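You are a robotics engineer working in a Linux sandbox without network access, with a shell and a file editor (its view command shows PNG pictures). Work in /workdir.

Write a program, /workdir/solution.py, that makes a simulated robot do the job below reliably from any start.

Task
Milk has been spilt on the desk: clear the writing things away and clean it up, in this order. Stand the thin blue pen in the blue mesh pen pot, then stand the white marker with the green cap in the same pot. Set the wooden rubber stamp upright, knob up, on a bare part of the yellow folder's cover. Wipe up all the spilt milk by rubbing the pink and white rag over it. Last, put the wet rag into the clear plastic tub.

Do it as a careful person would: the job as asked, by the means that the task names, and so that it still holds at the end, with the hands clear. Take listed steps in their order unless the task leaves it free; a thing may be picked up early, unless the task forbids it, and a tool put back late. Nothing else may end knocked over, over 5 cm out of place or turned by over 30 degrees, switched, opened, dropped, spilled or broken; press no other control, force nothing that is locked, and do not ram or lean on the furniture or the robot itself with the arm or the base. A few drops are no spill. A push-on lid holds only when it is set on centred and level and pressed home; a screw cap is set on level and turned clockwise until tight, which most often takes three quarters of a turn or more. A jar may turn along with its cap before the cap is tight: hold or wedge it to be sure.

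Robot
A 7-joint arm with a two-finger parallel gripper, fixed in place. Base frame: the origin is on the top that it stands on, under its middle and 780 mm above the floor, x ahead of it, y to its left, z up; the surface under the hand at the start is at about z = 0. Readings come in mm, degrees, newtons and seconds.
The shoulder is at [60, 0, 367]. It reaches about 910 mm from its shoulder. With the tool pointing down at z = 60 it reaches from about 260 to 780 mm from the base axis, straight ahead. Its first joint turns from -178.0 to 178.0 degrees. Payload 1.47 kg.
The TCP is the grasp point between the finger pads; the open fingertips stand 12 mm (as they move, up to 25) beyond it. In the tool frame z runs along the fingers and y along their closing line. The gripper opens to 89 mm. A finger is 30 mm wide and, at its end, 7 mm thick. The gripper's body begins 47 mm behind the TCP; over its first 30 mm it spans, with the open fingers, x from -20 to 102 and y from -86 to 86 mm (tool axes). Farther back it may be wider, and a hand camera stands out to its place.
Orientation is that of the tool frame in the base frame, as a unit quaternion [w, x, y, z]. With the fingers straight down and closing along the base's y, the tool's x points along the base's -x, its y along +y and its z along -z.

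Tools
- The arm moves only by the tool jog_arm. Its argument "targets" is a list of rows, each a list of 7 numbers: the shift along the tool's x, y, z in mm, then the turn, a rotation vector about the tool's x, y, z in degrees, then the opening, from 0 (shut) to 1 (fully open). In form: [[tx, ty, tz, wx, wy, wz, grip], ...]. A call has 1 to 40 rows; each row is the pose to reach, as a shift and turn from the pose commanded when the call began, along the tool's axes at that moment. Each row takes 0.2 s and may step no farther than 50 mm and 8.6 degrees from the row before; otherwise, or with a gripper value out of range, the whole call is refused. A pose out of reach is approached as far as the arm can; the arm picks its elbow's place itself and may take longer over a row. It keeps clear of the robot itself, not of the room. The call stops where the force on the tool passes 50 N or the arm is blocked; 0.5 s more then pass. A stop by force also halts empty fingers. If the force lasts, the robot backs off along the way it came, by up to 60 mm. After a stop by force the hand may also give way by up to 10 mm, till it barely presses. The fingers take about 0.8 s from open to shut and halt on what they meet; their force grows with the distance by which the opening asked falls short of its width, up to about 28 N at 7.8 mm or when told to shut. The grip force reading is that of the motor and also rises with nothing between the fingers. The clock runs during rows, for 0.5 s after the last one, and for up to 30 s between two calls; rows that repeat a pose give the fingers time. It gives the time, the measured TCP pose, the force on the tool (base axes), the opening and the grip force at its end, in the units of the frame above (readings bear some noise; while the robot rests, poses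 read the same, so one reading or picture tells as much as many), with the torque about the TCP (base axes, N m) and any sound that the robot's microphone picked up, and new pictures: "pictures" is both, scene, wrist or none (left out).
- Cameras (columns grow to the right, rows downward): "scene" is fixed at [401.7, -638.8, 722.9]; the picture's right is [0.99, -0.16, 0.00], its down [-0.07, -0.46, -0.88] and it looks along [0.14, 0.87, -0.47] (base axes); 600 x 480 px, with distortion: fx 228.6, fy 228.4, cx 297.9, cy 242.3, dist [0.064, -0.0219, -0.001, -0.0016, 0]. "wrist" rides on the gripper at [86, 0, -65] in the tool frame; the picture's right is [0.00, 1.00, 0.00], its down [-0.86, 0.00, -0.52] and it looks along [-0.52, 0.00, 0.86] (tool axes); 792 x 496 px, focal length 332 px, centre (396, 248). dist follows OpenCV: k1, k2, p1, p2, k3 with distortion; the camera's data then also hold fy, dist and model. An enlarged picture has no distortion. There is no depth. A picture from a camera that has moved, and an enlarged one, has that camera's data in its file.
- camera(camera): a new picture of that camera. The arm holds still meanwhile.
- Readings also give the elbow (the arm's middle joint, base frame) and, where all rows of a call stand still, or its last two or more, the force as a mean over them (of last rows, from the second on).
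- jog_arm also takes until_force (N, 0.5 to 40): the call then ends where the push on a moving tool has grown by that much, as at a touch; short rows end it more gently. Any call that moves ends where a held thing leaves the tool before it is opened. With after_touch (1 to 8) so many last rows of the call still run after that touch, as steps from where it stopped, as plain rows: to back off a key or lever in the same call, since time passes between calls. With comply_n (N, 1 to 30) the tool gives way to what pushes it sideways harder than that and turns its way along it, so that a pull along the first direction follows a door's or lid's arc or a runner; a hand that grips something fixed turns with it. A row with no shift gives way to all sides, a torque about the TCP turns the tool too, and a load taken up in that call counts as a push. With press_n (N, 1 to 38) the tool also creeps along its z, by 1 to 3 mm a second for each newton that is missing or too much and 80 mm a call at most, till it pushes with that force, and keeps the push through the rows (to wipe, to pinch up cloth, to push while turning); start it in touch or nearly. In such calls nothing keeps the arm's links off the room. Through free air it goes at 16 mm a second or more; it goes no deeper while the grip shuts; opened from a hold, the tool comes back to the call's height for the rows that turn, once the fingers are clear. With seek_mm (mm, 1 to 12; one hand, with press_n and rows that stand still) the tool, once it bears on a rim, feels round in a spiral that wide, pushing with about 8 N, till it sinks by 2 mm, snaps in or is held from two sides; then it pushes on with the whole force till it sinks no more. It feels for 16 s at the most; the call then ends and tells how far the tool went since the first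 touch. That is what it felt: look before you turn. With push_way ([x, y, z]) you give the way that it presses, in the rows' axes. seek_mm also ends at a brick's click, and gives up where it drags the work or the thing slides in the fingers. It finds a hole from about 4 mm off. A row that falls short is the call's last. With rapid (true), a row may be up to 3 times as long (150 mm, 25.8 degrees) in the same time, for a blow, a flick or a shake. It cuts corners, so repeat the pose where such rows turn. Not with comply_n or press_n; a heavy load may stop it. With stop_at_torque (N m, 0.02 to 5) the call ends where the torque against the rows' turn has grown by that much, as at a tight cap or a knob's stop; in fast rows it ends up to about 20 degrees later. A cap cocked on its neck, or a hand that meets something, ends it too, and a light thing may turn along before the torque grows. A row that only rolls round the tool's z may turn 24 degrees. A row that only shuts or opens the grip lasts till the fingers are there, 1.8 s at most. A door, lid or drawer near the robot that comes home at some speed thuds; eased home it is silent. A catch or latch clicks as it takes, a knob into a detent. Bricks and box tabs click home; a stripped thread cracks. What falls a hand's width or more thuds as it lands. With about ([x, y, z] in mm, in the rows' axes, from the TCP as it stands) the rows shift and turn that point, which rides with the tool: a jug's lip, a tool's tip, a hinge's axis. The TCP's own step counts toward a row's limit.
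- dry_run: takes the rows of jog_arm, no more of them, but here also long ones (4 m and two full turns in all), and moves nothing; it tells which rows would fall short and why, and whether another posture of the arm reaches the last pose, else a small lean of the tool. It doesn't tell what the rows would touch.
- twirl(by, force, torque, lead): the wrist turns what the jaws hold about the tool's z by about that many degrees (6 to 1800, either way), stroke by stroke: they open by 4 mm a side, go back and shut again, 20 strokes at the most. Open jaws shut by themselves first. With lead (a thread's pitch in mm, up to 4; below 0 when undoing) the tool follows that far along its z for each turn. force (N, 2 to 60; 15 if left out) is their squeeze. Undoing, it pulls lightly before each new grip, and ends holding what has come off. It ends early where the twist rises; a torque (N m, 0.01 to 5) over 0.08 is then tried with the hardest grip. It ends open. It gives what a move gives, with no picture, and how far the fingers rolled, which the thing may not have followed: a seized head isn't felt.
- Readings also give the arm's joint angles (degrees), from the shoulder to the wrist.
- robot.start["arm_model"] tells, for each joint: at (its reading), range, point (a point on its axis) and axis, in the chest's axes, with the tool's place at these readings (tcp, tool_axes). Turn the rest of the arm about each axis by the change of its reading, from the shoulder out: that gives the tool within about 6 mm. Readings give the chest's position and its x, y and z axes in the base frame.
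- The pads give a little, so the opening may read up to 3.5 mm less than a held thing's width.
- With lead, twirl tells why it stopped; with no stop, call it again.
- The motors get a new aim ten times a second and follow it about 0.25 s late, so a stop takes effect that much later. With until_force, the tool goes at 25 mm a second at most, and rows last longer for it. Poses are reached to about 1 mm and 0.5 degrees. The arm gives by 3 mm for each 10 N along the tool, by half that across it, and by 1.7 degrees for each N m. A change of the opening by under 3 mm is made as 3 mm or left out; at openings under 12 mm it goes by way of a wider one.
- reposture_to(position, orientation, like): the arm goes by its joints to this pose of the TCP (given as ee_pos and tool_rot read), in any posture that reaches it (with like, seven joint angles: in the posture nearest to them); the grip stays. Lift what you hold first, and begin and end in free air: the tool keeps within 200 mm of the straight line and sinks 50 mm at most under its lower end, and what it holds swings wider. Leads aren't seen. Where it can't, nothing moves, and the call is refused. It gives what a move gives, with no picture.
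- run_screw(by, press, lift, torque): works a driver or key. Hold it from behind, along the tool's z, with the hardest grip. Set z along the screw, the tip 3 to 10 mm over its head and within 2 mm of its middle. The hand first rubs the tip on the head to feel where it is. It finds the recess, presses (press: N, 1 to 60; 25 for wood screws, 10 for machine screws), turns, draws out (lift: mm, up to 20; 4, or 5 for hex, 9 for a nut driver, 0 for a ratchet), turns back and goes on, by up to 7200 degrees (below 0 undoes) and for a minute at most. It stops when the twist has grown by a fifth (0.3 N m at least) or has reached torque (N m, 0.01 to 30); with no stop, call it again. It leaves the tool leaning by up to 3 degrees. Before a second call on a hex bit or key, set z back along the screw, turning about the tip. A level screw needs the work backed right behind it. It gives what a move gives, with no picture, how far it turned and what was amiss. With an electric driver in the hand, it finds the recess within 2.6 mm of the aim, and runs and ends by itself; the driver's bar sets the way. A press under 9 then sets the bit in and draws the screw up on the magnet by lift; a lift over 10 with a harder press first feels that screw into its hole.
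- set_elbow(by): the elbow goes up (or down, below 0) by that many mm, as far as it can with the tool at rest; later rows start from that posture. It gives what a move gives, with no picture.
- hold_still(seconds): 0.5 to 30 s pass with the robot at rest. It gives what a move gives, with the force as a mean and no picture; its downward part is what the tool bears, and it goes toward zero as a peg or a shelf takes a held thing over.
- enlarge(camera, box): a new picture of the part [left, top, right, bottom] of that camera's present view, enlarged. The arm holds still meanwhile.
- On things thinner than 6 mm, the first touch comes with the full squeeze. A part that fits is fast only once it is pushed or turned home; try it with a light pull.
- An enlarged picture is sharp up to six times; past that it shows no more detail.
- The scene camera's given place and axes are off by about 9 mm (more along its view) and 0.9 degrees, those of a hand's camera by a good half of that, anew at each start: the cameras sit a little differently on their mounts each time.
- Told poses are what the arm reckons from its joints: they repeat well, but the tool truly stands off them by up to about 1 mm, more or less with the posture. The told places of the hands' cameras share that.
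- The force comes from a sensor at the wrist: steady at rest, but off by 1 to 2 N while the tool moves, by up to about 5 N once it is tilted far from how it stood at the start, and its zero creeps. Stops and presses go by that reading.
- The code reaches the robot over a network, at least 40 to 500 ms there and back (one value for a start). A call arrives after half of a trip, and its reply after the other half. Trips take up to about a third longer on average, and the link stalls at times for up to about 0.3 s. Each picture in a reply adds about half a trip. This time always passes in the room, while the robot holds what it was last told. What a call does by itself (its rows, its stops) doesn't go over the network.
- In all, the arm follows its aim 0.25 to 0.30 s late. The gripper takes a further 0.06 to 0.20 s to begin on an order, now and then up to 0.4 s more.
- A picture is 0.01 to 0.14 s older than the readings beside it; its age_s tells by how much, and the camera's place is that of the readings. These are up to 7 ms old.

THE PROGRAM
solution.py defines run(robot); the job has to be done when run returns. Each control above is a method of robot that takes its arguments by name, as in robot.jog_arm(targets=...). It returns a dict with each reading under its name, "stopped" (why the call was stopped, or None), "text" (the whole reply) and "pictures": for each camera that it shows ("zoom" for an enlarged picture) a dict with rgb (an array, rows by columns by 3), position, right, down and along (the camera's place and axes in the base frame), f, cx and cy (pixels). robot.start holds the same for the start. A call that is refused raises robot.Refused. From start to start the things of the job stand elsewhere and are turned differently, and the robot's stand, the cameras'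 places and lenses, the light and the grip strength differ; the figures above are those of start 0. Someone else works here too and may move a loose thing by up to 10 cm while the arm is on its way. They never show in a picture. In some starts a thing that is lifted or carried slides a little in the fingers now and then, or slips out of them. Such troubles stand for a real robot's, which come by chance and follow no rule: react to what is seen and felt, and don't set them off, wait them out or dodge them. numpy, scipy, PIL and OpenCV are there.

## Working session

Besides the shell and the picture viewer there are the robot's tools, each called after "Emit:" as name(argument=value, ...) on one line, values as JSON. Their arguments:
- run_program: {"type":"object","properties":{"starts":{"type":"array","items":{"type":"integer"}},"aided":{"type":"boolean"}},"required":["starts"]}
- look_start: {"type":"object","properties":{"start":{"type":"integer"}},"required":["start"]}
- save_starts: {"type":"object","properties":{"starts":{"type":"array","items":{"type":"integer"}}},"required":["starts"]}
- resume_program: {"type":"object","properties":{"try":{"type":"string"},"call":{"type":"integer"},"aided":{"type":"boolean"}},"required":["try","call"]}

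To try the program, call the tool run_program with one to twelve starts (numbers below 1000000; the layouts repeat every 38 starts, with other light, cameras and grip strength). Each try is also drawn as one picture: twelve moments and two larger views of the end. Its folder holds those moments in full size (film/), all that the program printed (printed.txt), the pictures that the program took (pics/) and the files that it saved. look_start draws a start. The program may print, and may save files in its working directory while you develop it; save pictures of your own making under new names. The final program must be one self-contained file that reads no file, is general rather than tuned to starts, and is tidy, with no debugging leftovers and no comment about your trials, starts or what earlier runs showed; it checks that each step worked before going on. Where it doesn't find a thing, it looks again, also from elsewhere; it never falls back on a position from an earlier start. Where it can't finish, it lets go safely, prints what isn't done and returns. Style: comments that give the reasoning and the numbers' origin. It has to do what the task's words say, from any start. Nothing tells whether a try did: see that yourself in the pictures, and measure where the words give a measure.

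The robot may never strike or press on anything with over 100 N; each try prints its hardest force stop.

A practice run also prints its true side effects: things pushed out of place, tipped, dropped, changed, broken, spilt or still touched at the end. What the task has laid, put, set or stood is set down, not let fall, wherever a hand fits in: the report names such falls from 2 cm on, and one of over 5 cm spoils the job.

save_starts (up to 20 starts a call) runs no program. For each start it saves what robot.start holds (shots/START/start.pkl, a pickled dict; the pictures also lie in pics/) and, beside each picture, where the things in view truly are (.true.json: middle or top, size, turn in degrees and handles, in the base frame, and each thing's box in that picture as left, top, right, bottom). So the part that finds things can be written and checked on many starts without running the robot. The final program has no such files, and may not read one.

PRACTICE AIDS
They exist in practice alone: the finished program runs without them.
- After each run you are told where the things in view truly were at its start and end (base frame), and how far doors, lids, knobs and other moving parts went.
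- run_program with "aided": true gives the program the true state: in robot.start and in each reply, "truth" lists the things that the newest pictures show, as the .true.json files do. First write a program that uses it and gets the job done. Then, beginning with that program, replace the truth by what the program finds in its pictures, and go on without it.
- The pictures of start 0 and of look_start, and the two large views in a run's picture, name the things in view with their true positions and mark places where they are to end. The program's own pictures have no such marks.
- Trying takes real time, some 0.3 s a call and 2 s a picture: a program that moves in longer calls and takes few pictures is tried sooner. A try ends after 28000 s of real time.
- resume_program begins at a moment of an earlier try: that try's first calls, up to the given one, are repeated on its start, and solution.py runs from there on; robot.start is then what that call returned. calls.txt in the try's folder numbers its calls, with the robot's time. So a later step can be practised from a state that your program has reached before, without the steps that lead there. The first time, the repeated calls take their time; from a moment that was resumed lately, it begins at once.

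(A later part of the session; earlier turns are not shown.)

View /workdir/runs/040_start5032/film.png

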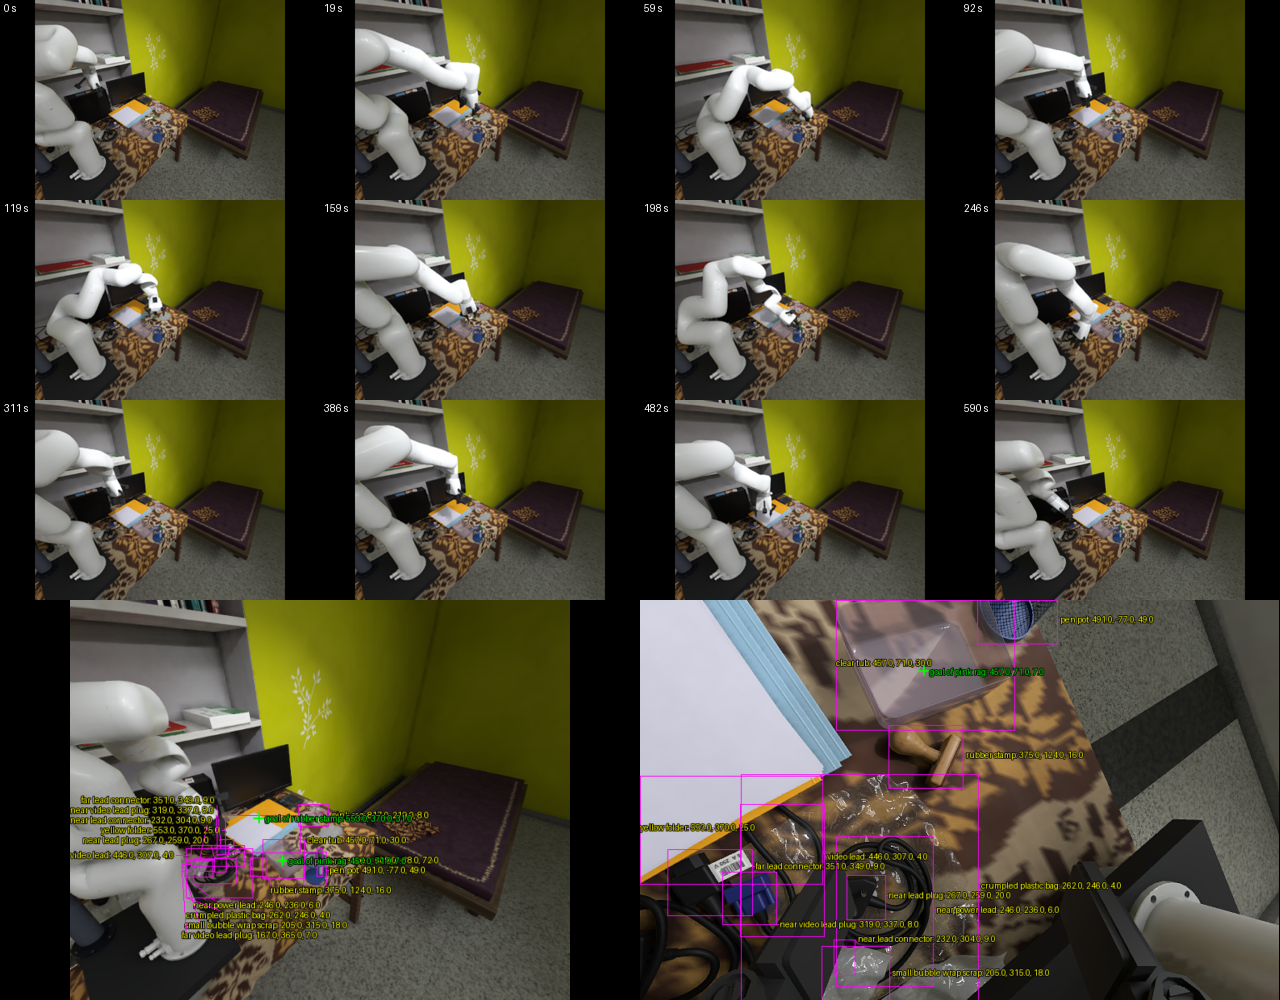

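View /workdir/runs/040_start5040/film.png

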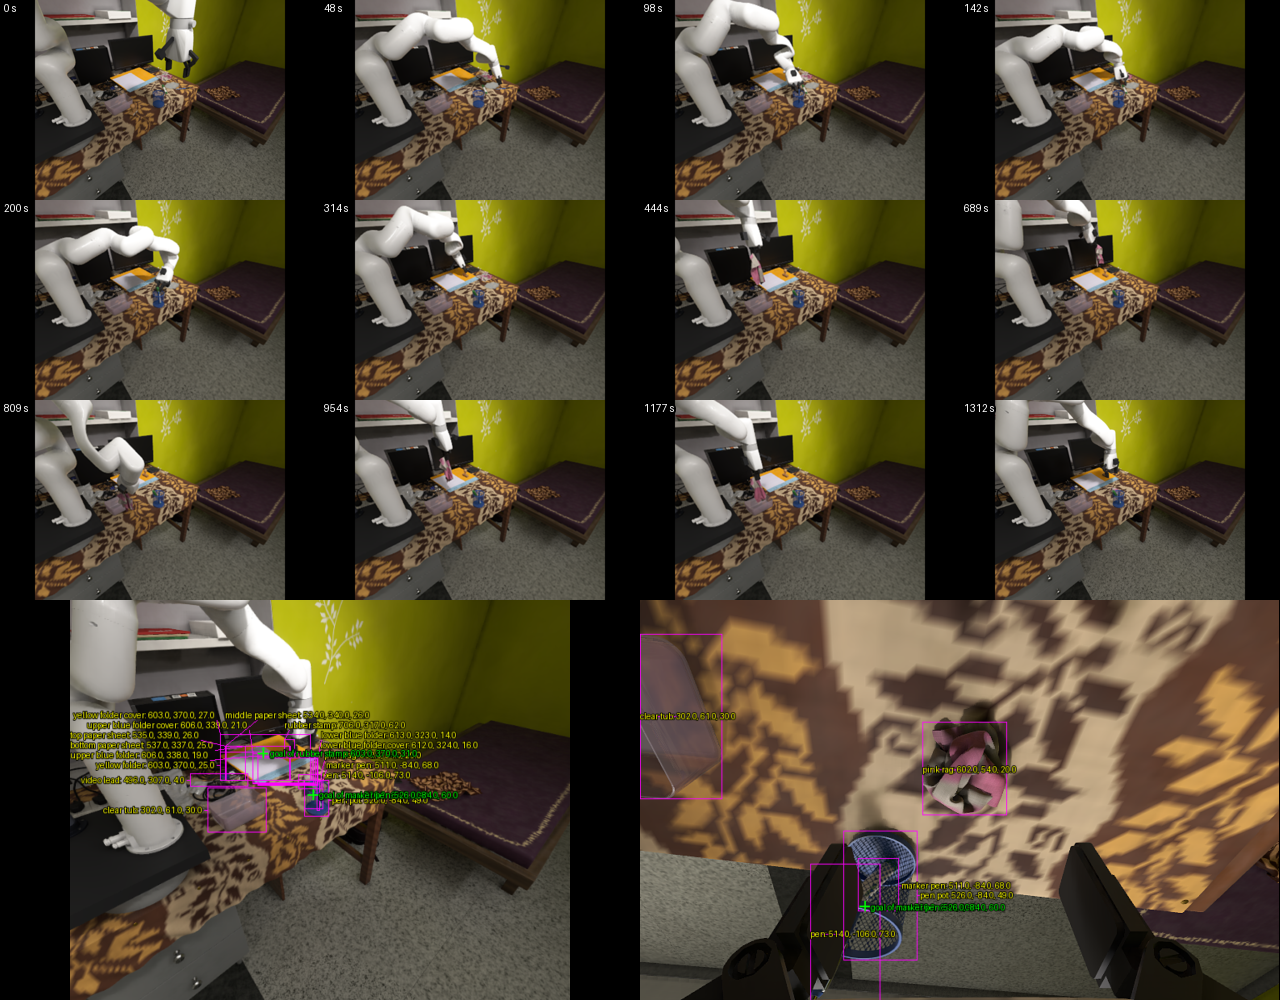

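```bash
cd /workdir; ls runs/040_start5040 runs/040_start5040/pics | head -30
```

```text
runs/040_start5040:
calls.txt
film
film.png
pics
printed.txt
solution.py

runs/040_start5040/pics:
000_scene.json
000_scene.png
000_wrist.json
000_wrist.png
001_scene.json
001_scene.png
005_wrist.json
005_wrist.png
007_wrist.json
007_wrist.png
009_wrist.json
009_wrist.png
010_zoom.json
010_zoom.png
013_wrist.json
013_wrist.png
015_wrist.json
015_wrist.png
016_zoom.json
016_zoom.png
019_wrist.json
```

```bash
cd /workdir && cat src/p7*.py
```

```text
# ----------------------------------------------------------------------------------
# Looking
# ----------------------------------------------------------------------------------

# Eye, target and the picture's top for a survey, from the robot's base along the folder's
# sides. Together they show each part of the desk from three sides or more.
SURVEY = [((560, 130, 560), (600, 170, 0), 20), ((690, 70, 430), (760, 70, 0), 0),
          ((585, -170, 400), (600, -60, 0), 90), ((540, 60, 400), (510, 10, 0), 0),
          ((480, -130, 400), (330, -35, 0), 0), ((460, 60, 390), (250, -5, 0), 0)]


class Eyes:
    """Takes pictures with both cameras, and keeps the scene up to date by them."""

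    def __init__(self, robot, arm):
        self.robot, self.arm = robot, arm
        self.fixed = robot.camera(camera="scene")["pictures"]["scene"]
        self.errors = dict.fromkeys(("wrist", "scene"), (np.zeros(6), np.zeros(2)))
        self.calibrated = set()
        self.scene = None
        self.misses = 0      # how many surveys in a row have failed to show everything

    def solids(self):
        if self.scene is None:      # until the desk is known, stay above the screen's height
            return STAND + [lambda p: p[..., 2] - 310]
        return self.scene.solids()

    def view(self, picture, camera):
        arm, tool, load = self.arm, self.arm.pose, []
        robot = finger_outlines(tool, arm.width)
        if camera == "scene":
            robot += arm_outlines(tool, arm.joints)
        if arm.limp:      # once it is bunched up, it also stands out along the fingers
            tips = tool.pos + fingertip(0) * tool.rot[:, 2]
            load = [tips + np.vstack([RAG.hull, -RAG.hull @ tool.rot.T])]
        elif len(arm.load):
            load = [outline_round(carried(tool, arm.load) + [0, 0, 0, 3])]
        view = View(picture, robot, load)
        view.correct(*self.errors[camera])
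        return view

    def snap(self):
        return self.view(self.robot.camera(camera="wrist")["pictures"]["wrist"], "wrist")

    def watch(self, point, width):
        """The fixed camera's enlarged view of so many mm round a point, or of the nearest part."""
        whole = View(self.fixed)
        local = (point - whole.place) @ whole.axes
        slope = local[:2] / max(local[2], 150)
        distortion = 1 + self.fixed["dist"][0] * min(slope @ slope, 1)
        middle = whole.middle + whole.focal * slope * distortion
        size = np.array(whole.rgb.shape[1::-1], float)
        half = size / 2 * np.clip(whole.focal * width / max(local[2], 150) / size[0], 1 / 6, 0.9)
        middle = np.clip(middle, half + 1, size - half - 1)
        box = np.round([*(middle - half), *(middle + half)]).astype(int).tolist()
        return self.view(self.robot.enlarge(camera="scene", box=box)["pictures"]["zoom"], "scene")

    def watched(self, point, width=460):
        """A list with that view, provided that the fixed camera has been set right."""
        return [self.watch(point, width)] if "scene" in self.calibrated else []

    def blocking(self, plan, rise):
        """How far (0 to 1) the arm hides what is under the hand from the fixed camera."""
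        sight = [rod(np.array(self.fixed["position"]), plan.pose.pos * [1, 1, 0.4], 0)]
        tool, links = forward([plan.joints])
        return np.mean([ramp(min(gap(sight, links - drop, LINK_RADII),
                                 gap_at(sight, shifted(tool, -drop), BODY_SPHERES)), 35, -15)
                        for drop in (0, rise * UP)])

    def in_plain_view(self, options, rise):
        """The best of the plans, counting it against them if they block the fixed camera."""
        return min(options[:300], key=lambda plan: plan.cost + 4 * self.blocking(plan, rise))

    def look(self, poses, cost):
        """A list with the view from the best of these poses; empty if none can be reached."""
        arm, solids = self.arm, self.solids()
        cost = cost + tightness(arm.clearance(poses, solids), 40, 15)
        for option in rank(cost, [poses], solids, arm.joints)[:3]:
            if arm.travel(option.joints, solids):
                return [self.snap()]
        return []

    def look_from(self, eye, target, top):
        """Looks from about there; the eye may give way outward or upward, the picture may turn."""
        out, up, roll = combinations([0, 50], [0, 50], [0, -15, 15, -30, 30, -60, 60])
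        eyes = eye + np.outer(out, unit(level(eye))) + np.outer(up, UP)
        return self.look(viewpoints(eyes, target, heading(top + roll)),
                         (out + up) / 30 + (roll / 17) ** 2)

    def look_at(self, target, count=3, distance=290):
        """Steep, close views of a point, from places at least 120 mm apart."""
        azimuth, tilt, top = combinations(np.arange(0.0, 360, 30), [10.0, 22.0, 34.0],
                                          np.arange(0.0, 360, 30))
        eyes = target - distance * leaning(azimuth, tilt)
        poses, cost, views = viewpoints(eyes, target, heading(top)), ((tilt - 20) / 16) ** 2, []
        for _ in range(count):
            views += self.look(poses, cost)
            for view in views[-1:]:
                cost = np.where(length(eyes - view.place) < 120, np.inf, cost)
        return views

    def look_for_milk(self):
        """Where milk shows in views from three sides.

        The hand points beside and below the spill, so that neither fingers nor rag hide it.
        """
        scene, views = self.scene, []
        points = scene.chart.points[scene.chart.grown(scene.milk, 25)][::25]
        target = points.mean(0)
        azimuth, tilt, past = combinations(np.arange(0.0, 360, 15), [34.0, 42.0], [60, -60])
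        eyes = target - 410 * leaning(azimuth, tilt)
        poses = viewpoints(eyes, eyes + leaning(azimuth + past, tilt - 15), heading(azimuth + past))
        hidden = ~np.array([scene.in_sight(eye, points) for eye in eyes])
        cost = 15 * hidden.mean(1)
        for _ in range(2):
            views += self.look(poses, cost)
            for view in views[-1:]:
                cost = cost + 30 * (hidden & ~scene.in_sight(view.place, points)).mean(1)
                cost[length(eyes - view.place) < 130] = np.inf
        return scene.milk_seen(views + self.watched(target, 400))

    def find_folder(self):
        """Looks ahead, then to either side, from high up, until the whole folder has been seen."""
        here, plane = self.arm.pose, Pose(25 * UP, np.eye(3))      # the cover's mean height
        self.arm.go(Pose(at_height(here.pos, max(here.pos[2], 450)), here.rot))
        for azimuth in (0.0, 50.0, -50.0):
            out = heading(azimuth)
            views = self.look_from(480 * out + 620 * UP, 540 * out, azimuth)
            yellow = yellow_area(views, plane) if views else []
            if len(yellow) > 200 and folder_outline(views, plane) is None:
                toward = bearing(yellow.mean(0))
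                views += self.look_from(470 * heading(toward - 15) + 600 * UP,
                                        600 * heading(toward), toward)
            folder = folder_outline(views, plane) if views else None
            if folder is not None:
                return folder
        raise Trouble("the yellow folder is nowhere to be seen")

    def survey(self, held):
        """Looks the whole desk over and finds everything on it anew.

        After each survey that has missed something, all the viewpoints shift another way.
        """
        self.scene = scene = self.scene or Scene(self.find_folder())
        axes, views, fixed = scene.room.rot, [], []
        shift = 60 * heading(110.0 * self.misses) * (self.misses > 0)
        self.misses += 1      # until the end shows otherwise
        for number, (eye, target, top) in enumerate(SURVEY):
            views += self.look_from(axes @ (eye + shift), axes @ target, bearing(axes[:, 0]) + top)
            if number % 2:
                fixed.append(self.watch(axes @ [540, 20, 0], 800))
        if len(views) < 3:
            raise Trouble("the desk can't be looked over")
        self.calibrate(views, fixed, Chart(axes @ [520, 0, 0], 480, 1.5))
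        scene.survey = views
        stamped = STAMP in scene.poses and scene.inside_cover(scene.poses[STAMP].pos) > 0
        if not stamped or scene.cover_has_moved(views):      # the stamp would hide part of it
            scene.map_cover(views)
        if scene.milk is None:
            scene.map_top(views)
            scene.map_milk(views)
        if held is not RAG:
            scene.map_rag(views)
        scene.lost = [thing for thing in RIGID if thing is not held and not self.locate(thing)]
        scene.earlier = {thing: fixed for thing in RIGID if thing is not held}
        if not scene.lost and scene.milk is not None and scene.rag is not None:
            self.misses = 0

    def calibrate(self, views, fixed, chart):
        """The wrist camera is set right by its own views, the fixed one by the wrist camera's."""
        if "wrist" not in self.calibrated:
            mount, agreeing = calibrate(views, itertools.combinations(views, 2), chart, [5, 0.5])
            cast = colour_cast(views, self.scene.poses[FOLDER])
            self.set_right("wrist", views, mount, cast, agreeing)
        if "scene" not in self.calibrated:
            pairs = list(itertools.product(fixed, views))
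            for _ in range(2):      # it starts far off, and finds more matches the second time
                mount, agreeing = calibrate(fixed, pairs, chart, [10, 0.9])
            spots = chart.points[::8, ::8].reshape(-1, 3)
            cloth = spots[overlay(views, "cloth", spots) > 0.9]
            self.set_right("scene", fixed, mount, cast_between(fixed, views, cloth), agreeing)

    def set_right(self, camera, views, mount, cast, agreeing):
        self.errors[camera] = mount, cast
        for view in views:
            view.correct(mount, cast)
        if agreeing > 100:      # good views give several hundred
            self.calibrated.add(camera)

    def locate(self, thing):
        """Seeks a thing in the survey, and from close by if its fit is weak; tells if it is found.

        One that isn't found may only be hidden, so its earlier place is still kept clear.
        """
        scene = self.scene
        earlier = scene.poses.get(thing)
        if scene.in_pot(thing):      # it stays there unless it shows elsewhere; another may hide it
            if scene.search(thing, scene.survey) and scene.in_pot(thing):
                scene.note(thing, earlier)      # from so far off, its lean is easily misjudged
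            return True
        for _ in range(2):
            best = scene.best_fit(thing, scene.survey)
            if best.pose is None:
                break
            scene.note(thing, best.pose)
            if best.score > thing.sure + 0.1:
                return True
            closer = self.look_at(at_height(best.pose.pos, 30))
            scene.survey += closer
            if closer and scene.search(thing, closer):
                return True
            if earlier is None:
                del scene.poses[thing]
            else:
                scene.note(thing, earlier)
        return False
```

```bash
cd /workdir && cat src/p5*.py
```

```text
# ----------------------------------------------------------------------------------
# What is known of the desk
# ----------------------------------------------------------------------------------

def onto(plane, points):
    """The points, moved up or down into the x-y plane of a pose."""
    return points - UP * dot(points - plane.pos, plane.rot[:, 2]) / plane.rot[2, 2]


def yellow_area(views, plane):
    """The points of the plane that the largest yellow patch covers."""
    chart = Chart(np.array([400.0, 0.0, 0.0]), 900, 4.0)
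    points = onto(plane, chart.points)
    yellows = patches(overlay(views, "yellow", points) > 0.5)
    return points[yellows[0]] if yellows else np.zeros((0, 3))


def folder_outline(views, plane):
    """The folder's pose in a plane, from the oblong round its yellow; None unless it all shows."""
    points = yellow_area(views, plane)
    if len(points) < 500:
        return None
    middle, sides, angle = cv2.minAreaRect(points[:, :2].astype(np.float32))
    if np.any(np.abs(np.sort(sides)[::-1] / 2 - FOLDER.half) > 20):
        return None
    centre, along = onto(plane, at_height(middle, 0)), heading(angle + 90 * (sides[0] < sides[1]))
    return Pose(centre, frame(plane.rot[:, 2], np.cross(UP, along * np.sign(along @ centre))))


def cover_plane(views, folder):
    """The plane in which all views show the yellow's outline at the same place."""
    grid = np.stack(combinations(range(-190, 191, 3), range(-140, 141, 3), 0), -1)
    points = folder.pos + grid @ folder.rot.T
    yellows = [blur(view.colour("yellow"), 1.5) for view in views]
    seen = np.array([view.sample(blur(view.clear, 4), points) > 0.99 for view in views])

    def plane(terms):
        return Pose(at_height(folder.pos, terms[0]), frame([*terms[1:] / 100, 1], folder.rot[:, 1]))

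    def discord(terms):
        shown = seen * [v.sample(y, onto(plane(terms), points)) for v, y in zip(views, yellows)]
        return (seen * (shown - shown.sum(0) / np.maximum(seen.sum(0), 1)) ** 2).sum()

    simplex = [folder.pos[2], 0, 0] + np.vstack([np.zeros(3), 8 * np.eye(3)])
    return plane(optimize.minimize(discord, simplex[0], method="Nelder-Mead", options={
        "initial_simplex": simplex, "xatol": 0.2, "fatol": 1.0}).x)


def colour_cast(views, folder):
    """The (red, yellow) of the white paper on the folder, where it isn't overexposed."""
    grid = np.stack(combinations(*[range(-110, 111, 6)] * 2, 0), -1)
    points, samples = folder.pos + grid @ folder.rot.T, []
    for view in views:
        logs = view.sample(view.logs, points)[view.sample(view.clear, points) > 0.99]
        samples.append(logs[(length(logs[:, :2]) < 0.25) & (logs[:, 2] > 4) & (logs[:, 2] < 5.45)])
    samples = np.vstack(samples)
    return np.median(samples[:, :2], 0) if len(samples) > 30 else np.zeros(2)


class Scene:
    """The latest pose of each rigid thing, and the areas that paper, rag and milk cover."""

    def __init__(self, folder):
        self.poses = {FOLDER: folder}
        self.room = Pose(level(folder.pos), turn(UP, bearing(folder.rot[:, 0])))
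        self.chart = Chart(self.in_room(-80, -200), 560, 2.5)
        self.survey, self.lost = [], []      # the latest survey's views, and what they didn't show
        self.earlier = {}                    # the fixed camera's views of each thing where it is
        self.barred = []                     # tool poses that the hand has failed to get to
        self.bare = self.top = self.rag = self.milk = self.wettable = None
        # Behind the folders stand a computer and a screen, 300 mm high. On the robot's side
        # of them lie plugs and leads up to 62 mm high, on the other side a keyboard.
        self.fixtures = STAND + [
            block(self.in_room(-100, 400), self.room.rot, np.array([700, 305, 330])),
            block(self.in_room(-440, -10), self.room.rot, np.array([255, 150, 62])),
            block(self.in_room(290, 50), self.room.rot, np.array([105, 75, 32]))]
        local = (self.chart.points - self.room.pos) @ self.room.rot
        self.in_range = (np.abs(local[..., :2] - [-100, -210]) < [460, 340]).all(-1) \
            & (gap(self.fixtures, self.chart.points[..., None, :] + 20 * UP, 0) > 0)

    def in_room(self, x, y, z=0.0):
        """A point given from the folder's middle, along its long side and across."""
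        return self.room.pos + self.room.rot @ [x, y, z]

    def solids(self, *without):
        return self.fixtures + [thing.solid(pose) for thing, pose in self.poses.items()
                                if thing not in without]

    def on_cover(self, points):
        return onto(self.poses[FOLDER], points)

    def inside_cover(self, points):
        folder = self.poses[FOLDER]
        local = (self.on_cover(points) - folder.pos) @ folder.rot[:, :2]
        return -outside(np.abs(local) - FOLDER.half)

    def bare_room(self, points):
        """How far the points lie from the paper and from the cover's edge."""
        return lookup(self.bare, self.chart.cell(points))

    def free_spots(self, wet):
        """Places all over the desk, and how far each lies from its edge, the wet and all things."""
        room = self.chart.depth(self.top if wet is None else self.top & ~wet)[::6, ::6]
        spots = self.chart.points[::6, ::6][room > 0]
        return spots, np.minimum(room[room > 0], gap(self.solids(), spots[:, None] + 10 * UP, 0))

    def ground(self, thing):
        """The height of what a thing lies on."""
        spheres = carried(self.poses[thing], thing.spheres)
        return max((spheres[:, 2] - spheres[:, 3]).min(), 0.0)

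    def in_pot(self, stick):
        """Whether the stick's foot is on the pot's floor and its head stands out of the mouth."""
        if not isinstance(stick, Stick) or stick not in self.poses or POT not in self.poses:
            return False
        (foot, head), pot = stick.ends(self.poses[stick]), self.poses[POT].pos
        if foot[2] > 25 or head[2] < POT.height:
            return False
        at_rim = foot + (head - foot) * (POT.height - foot[2]) / (head[2] - foot[2])
        return max(length(level(foot - pot)), length(level(at_rim - pot))) < POT.radius + 4

    def on_bare_cover(self, stamp):
        """Whether the stamp stands upright with all its sole on the yellow."""
        pose, signs = self.poses[stamp], np.stack(combinations([-1, 1], [-1, 1], 0), -1)
        corners = pose.pos + signs * stamp.half @ pose.rot.T
        return pose.rot[2, 2] > 0.95 and (self.bare_room(corners) > 0).all()

    # Finding. One view tells only how a thing has slid about; several tell its height too.

    def prepare(self, thing, views):
        for view in views:
            if thing is STAMP and "raised wood" not in view.maps:
                view.mark_raised_wood(self.survey)

    def best_fit(self, thing, views):
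        return max(self.fits(thing, views), key=lambda each: each.score, default=Fit(None, 0.0))

    def search(self, thing, views):
        """Notes the thing's best fit in these views, if it is good enough; tells whether it is."""
        best = self.best_fit(thing, views)
        if best.score > thing.sure:
            self.note(thing, best.pose)
        return best.score > thing.sure

    def has_moved(self, thing, close, fixed):
        """Whether the hand's views miss a thing, or the fixed camera's show it changed.

        Shadows and glare change up to a quarter of its contrast, a shift by 6 mm over 0.4 of it.
        """
        if thing is FOLDER:
            return self.cover_has_moved(close + fixed)
        if self.in_pot(thing):
            return False
        pose, earlier = pick(self.poses[thing], None), self.earlier.get(thing, [])
        self.prepare(thing, close + fixed + earlier)
        if earlier and any(change_since(thing, pose, view, earlier) > 0.35 for view in fixed):
            return True
        return any(score(thing, pose, [view]) < 0.25 * thing.sure
                   for view in close if share_in_view(thing, pose, view) > 0.8)

    def follow_pot(self, views, fixed):
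        """Finds the pot again at a glance; no other thing shows clearly enough for that."""
        self.earlier[POT] = fixed
        return self.search(POT, views)

    def note(self, thing, pose):
        """What stands in the pot moves with it."""
        if thing is POT:
            for stick in filter(self.in_pot, (PEN, MARKER)):
                self.poses[stick] = shifted(self.poses[stick], pose.pos - self.poses[POT].pos)
        self.poses[thing] = pose

    def seeds(self, thing, views, colour, height, size, count):
        """Likely places of a coloured part. Between surveys, things move by 100 mm at most."""
        allowed = self.chart.grown(self.top, 15) & self.in_range
        if thing in self.poses and views is not self.survey:
            allowed = allowed & (length(level(self.chart.points - self.poses[thing].pos)) < 180)
        values = np.zeros(allowed.shape, np.float32)
        values[allowed] = overlay(views, colour, self.chart.points[allowed] + height * UP)
        return peaks(self.chart, values, size, count) + height * UP

    def fits(self, thing, views):
        """The best fit for each way in which the thing may rest."""
        starts = [pick(self.poses[thing], None)] if thing in self.poses else []
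        if thing is POT:
            starts.append(spread(self.seeds(POT, views, "blue", 0, 70, 5), np.eye(3)[None]))
        elif thing is TUB:
            starts.append(spread(self.seeds(TUB, views, "lilac", 0, 110, 4), yaws(15, 180)))
        elif thing is STAMP:
            starts += self.stamp_starts(views)
        else:
            starts.append(spread(self.seeds(thing, views, thing.colour, thing.radius, 20, 25),
                                 yaws(10) @ turn([0, 1, 0], 90.0), thing.coloured))
        fits = [fit(thing, poses, views, SLIDING) for poses in starts if len(poses.pos)]
        if isinstance(thing, Stick) and not any(each.score > 0.7 for each in fits):
            if len(views) > 1:      # with more freedom, a fit has to score clearly better
                fits += [Fit(pose, value - 0.06) for pose, value in self.propped_fits(thing, views)]
            if len(views) > 2 and POT in self.poses:
                fits.append(fit_in_pot(thing, self.poses[POT], views))
        return fits

    def stamp_starts(self, views):
        """Upright or on its side, on the desk, in the tub or on the cover."""
        self.prepare(STAMP, views)
        folder, starts = self.poses[FOLDER], []
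        lying = yaws(15) @ turn([1, 0, 0], 90.0)
        for rots, height in ((yaws(30, 180), STAMP.knob), (lying, STAMP.radius)):
            knobs = self.seeds(STAMP, views, "raised wood", height, 28, 12)
            if TUB in self.poses:
                knobs[TUB.beyond_rim(self.poses[TUB], knobs) < 0] += TUB.floor * UP
            starts.append(spread(knobs[self.inside_cover(knobs) < 0], rots, STAMP.knob))
            knobs = self.seeds(STAMP, views, "raised wood", height + folder.pos[2], 28, 12)
            knobs = self.on_cover(knobs[self.inside_cover(knobs) > 0]) + height * UP
            starts.append(spread(knobs, folder.rot @ rots, STAMP.knob))
        return starts

    def propped_fits(self, stick, views):
        """A fit for a stick that lies on top of something, if there is one."""
        points = np.vstack([self.seeds(stick, views, stick.colour, z, 20, 10) for z in (20, 40)])
        pitches = turn([0, 1, 0], np.array([70.0, 90.0, 110.0]))
        starts = spread(points, (yaws(15)[:, None] @ pitches).reshape(-1, 3, 3), stick.coloured)
        fits = [fit(stick, starts, views, FLOATING, 2)] if len(points) else []
        return [each for each in fits if stick.ends(each.pose)[0][2] > -6]

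    def map_cover(self, views):
        """Fits the cover's slope, and maps how much bare room there is round each spot of it."""
        found = folder_outline(views, cover_plane(views, self.poses[FOLDER]))
        if found is None:
            raise Trouble("the yellow folder can't be made out")
        self.poses[FOLDER] = found
        yellow = overlay(views, "yellow", self.on_cover(self.chart.points)) > 0.5
        self.bare = self.chart.depth(self.chart.closed(yellow, 5)).astype(np.float32)

    def cover_has_moved(self, views):
        """Whether the yellow is gone from a fifth of where it lay bare; low views can't tell."""
        views = [view for view in views if view.place[2] > 250]
        points = self.on_cover(self.chart.points[self.bare > 5])
        seen = sum(view.sample(view.clear, points) for view in views) > 0.99
        return np.mean(seen & (overlay(views, "yellow", points) < 0.3)) > 0.2

    def map_top(self, views):
        """The desk's top is where all views show its cloth; the overhang shows in only a few."""
        chart = self.chart
        seen = sum(view.sample(view.clear, chart.points) for view in views) > 1.5
        cloth = (overlay(views, "cloth", chart.points) > 0.85) & seen & self.in_range
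        self.top = chart.hull(chart.opened(cloth, 20) | (self.inside_cover(chart.points) > -20))

    def map_milk(self, views):
        """The spill is a smooth white patch with desk cloth all round it."""
        chart = self.chart
        white = overlay(views, "white", chart.points) > 0.5
        cloth = (overlay(views, "cloth", chart.points) > 0.5) & self.in_range
        smooth = overlay(views, "smooth", chart.points) > 0.5
        # Opening by 14 mm removes the marker's barrel and the flat parts of the rag.
        for core in patches(chart.opened(white & smooth, 14)):
            patch = chart.grown(core, 25) & white
            around = chart.grown(patch, 18) & ~chart.grown(patch, 6)
            if (cloth & (self.inside_cover(chart.points) < 0))[around].mean() > 0.6:
                self.milk = patch
                # Milk may be pushed onto the cloth round it; what is pale there now is no milk.
                self.wettable = chart.grown(patch, 70) & chart.grown(self.top, -5) \
                    & chart.closed(cloth | patch, 12)
                return

    def in_sight(self, eye, points):
        """Whether nothing stands between the points on the desk and the eye."""
        rays = points[:, None] + unit(eye - points)[:, None] * np.arange(0.0, 280, 6)[:, None]
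        return gap(self.solids(), rays, 0) > 4

    def milk_seen(self, views):
        """The milk that the views agree on; the wet cloth's glare shows in one view at a time."""
        points, milk = self.chart.points[self.wettable], np.zeros_like(self.wettable)
        seen = [view.sample(view.clear, points) * self.in_sight(view.place, points)
                for view in views]
        milky = [view.sample(view.colour("milky"), points) for view in views]
        milk[self.wettable] = np.multiply(seen, milky).sum(0) / np.maximum(np.sum(seen, 0), 1) > 0.6
        return self.chart.opened(milk, 2.5)

    def rag_area(self, views, height):
        """The pink and white patch with the most pink, as it shows at a height; or None."""
        chart = self.chart
        points = chart.points + height * UP
        pink = overlay(views, "pink", points) * self.in_range
        white = overlay(views, "ivory", points) * (chart.grown(pink > 0.25, 45) & self.top)
        if self.milk is not None:
            white[chart.grown(self.milk, 4)] = 0
        whole = chart.opened(chart.closed(pink + white > 0.4, 7), 8)
        rag = max(patches(whole), key=lambda patch: pink[patch].sum(), default=whole)
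        return rag if chart.area(pink * rag) > 150 else None

    def map_rag(self, views):
        self.rag = self.rag_area(views, 10)      # about the height of its folds

    def rag_has_moved(self, views):
        """Whether the desk's cloth now shows where the rag lay."""
        return overlay(views, "cloth", self.chart.points[self.rag] + 10 * UP).mean() > 0.4

    def rag_in_tub(self, views):
        """Whether the rag shows in the tub, and neither beside it nor over its rim."""
        beyond = TUB.beyond_rim(self.poses[TUB], self.chart.points) > 6
        areas = [rag for rag in (self.rag_area(views, z) for z in (15, 45)) if rag is not None]
        return bool(areas) and all(self.chart.area(rag & beyond) < 250 for rag in areas)
```

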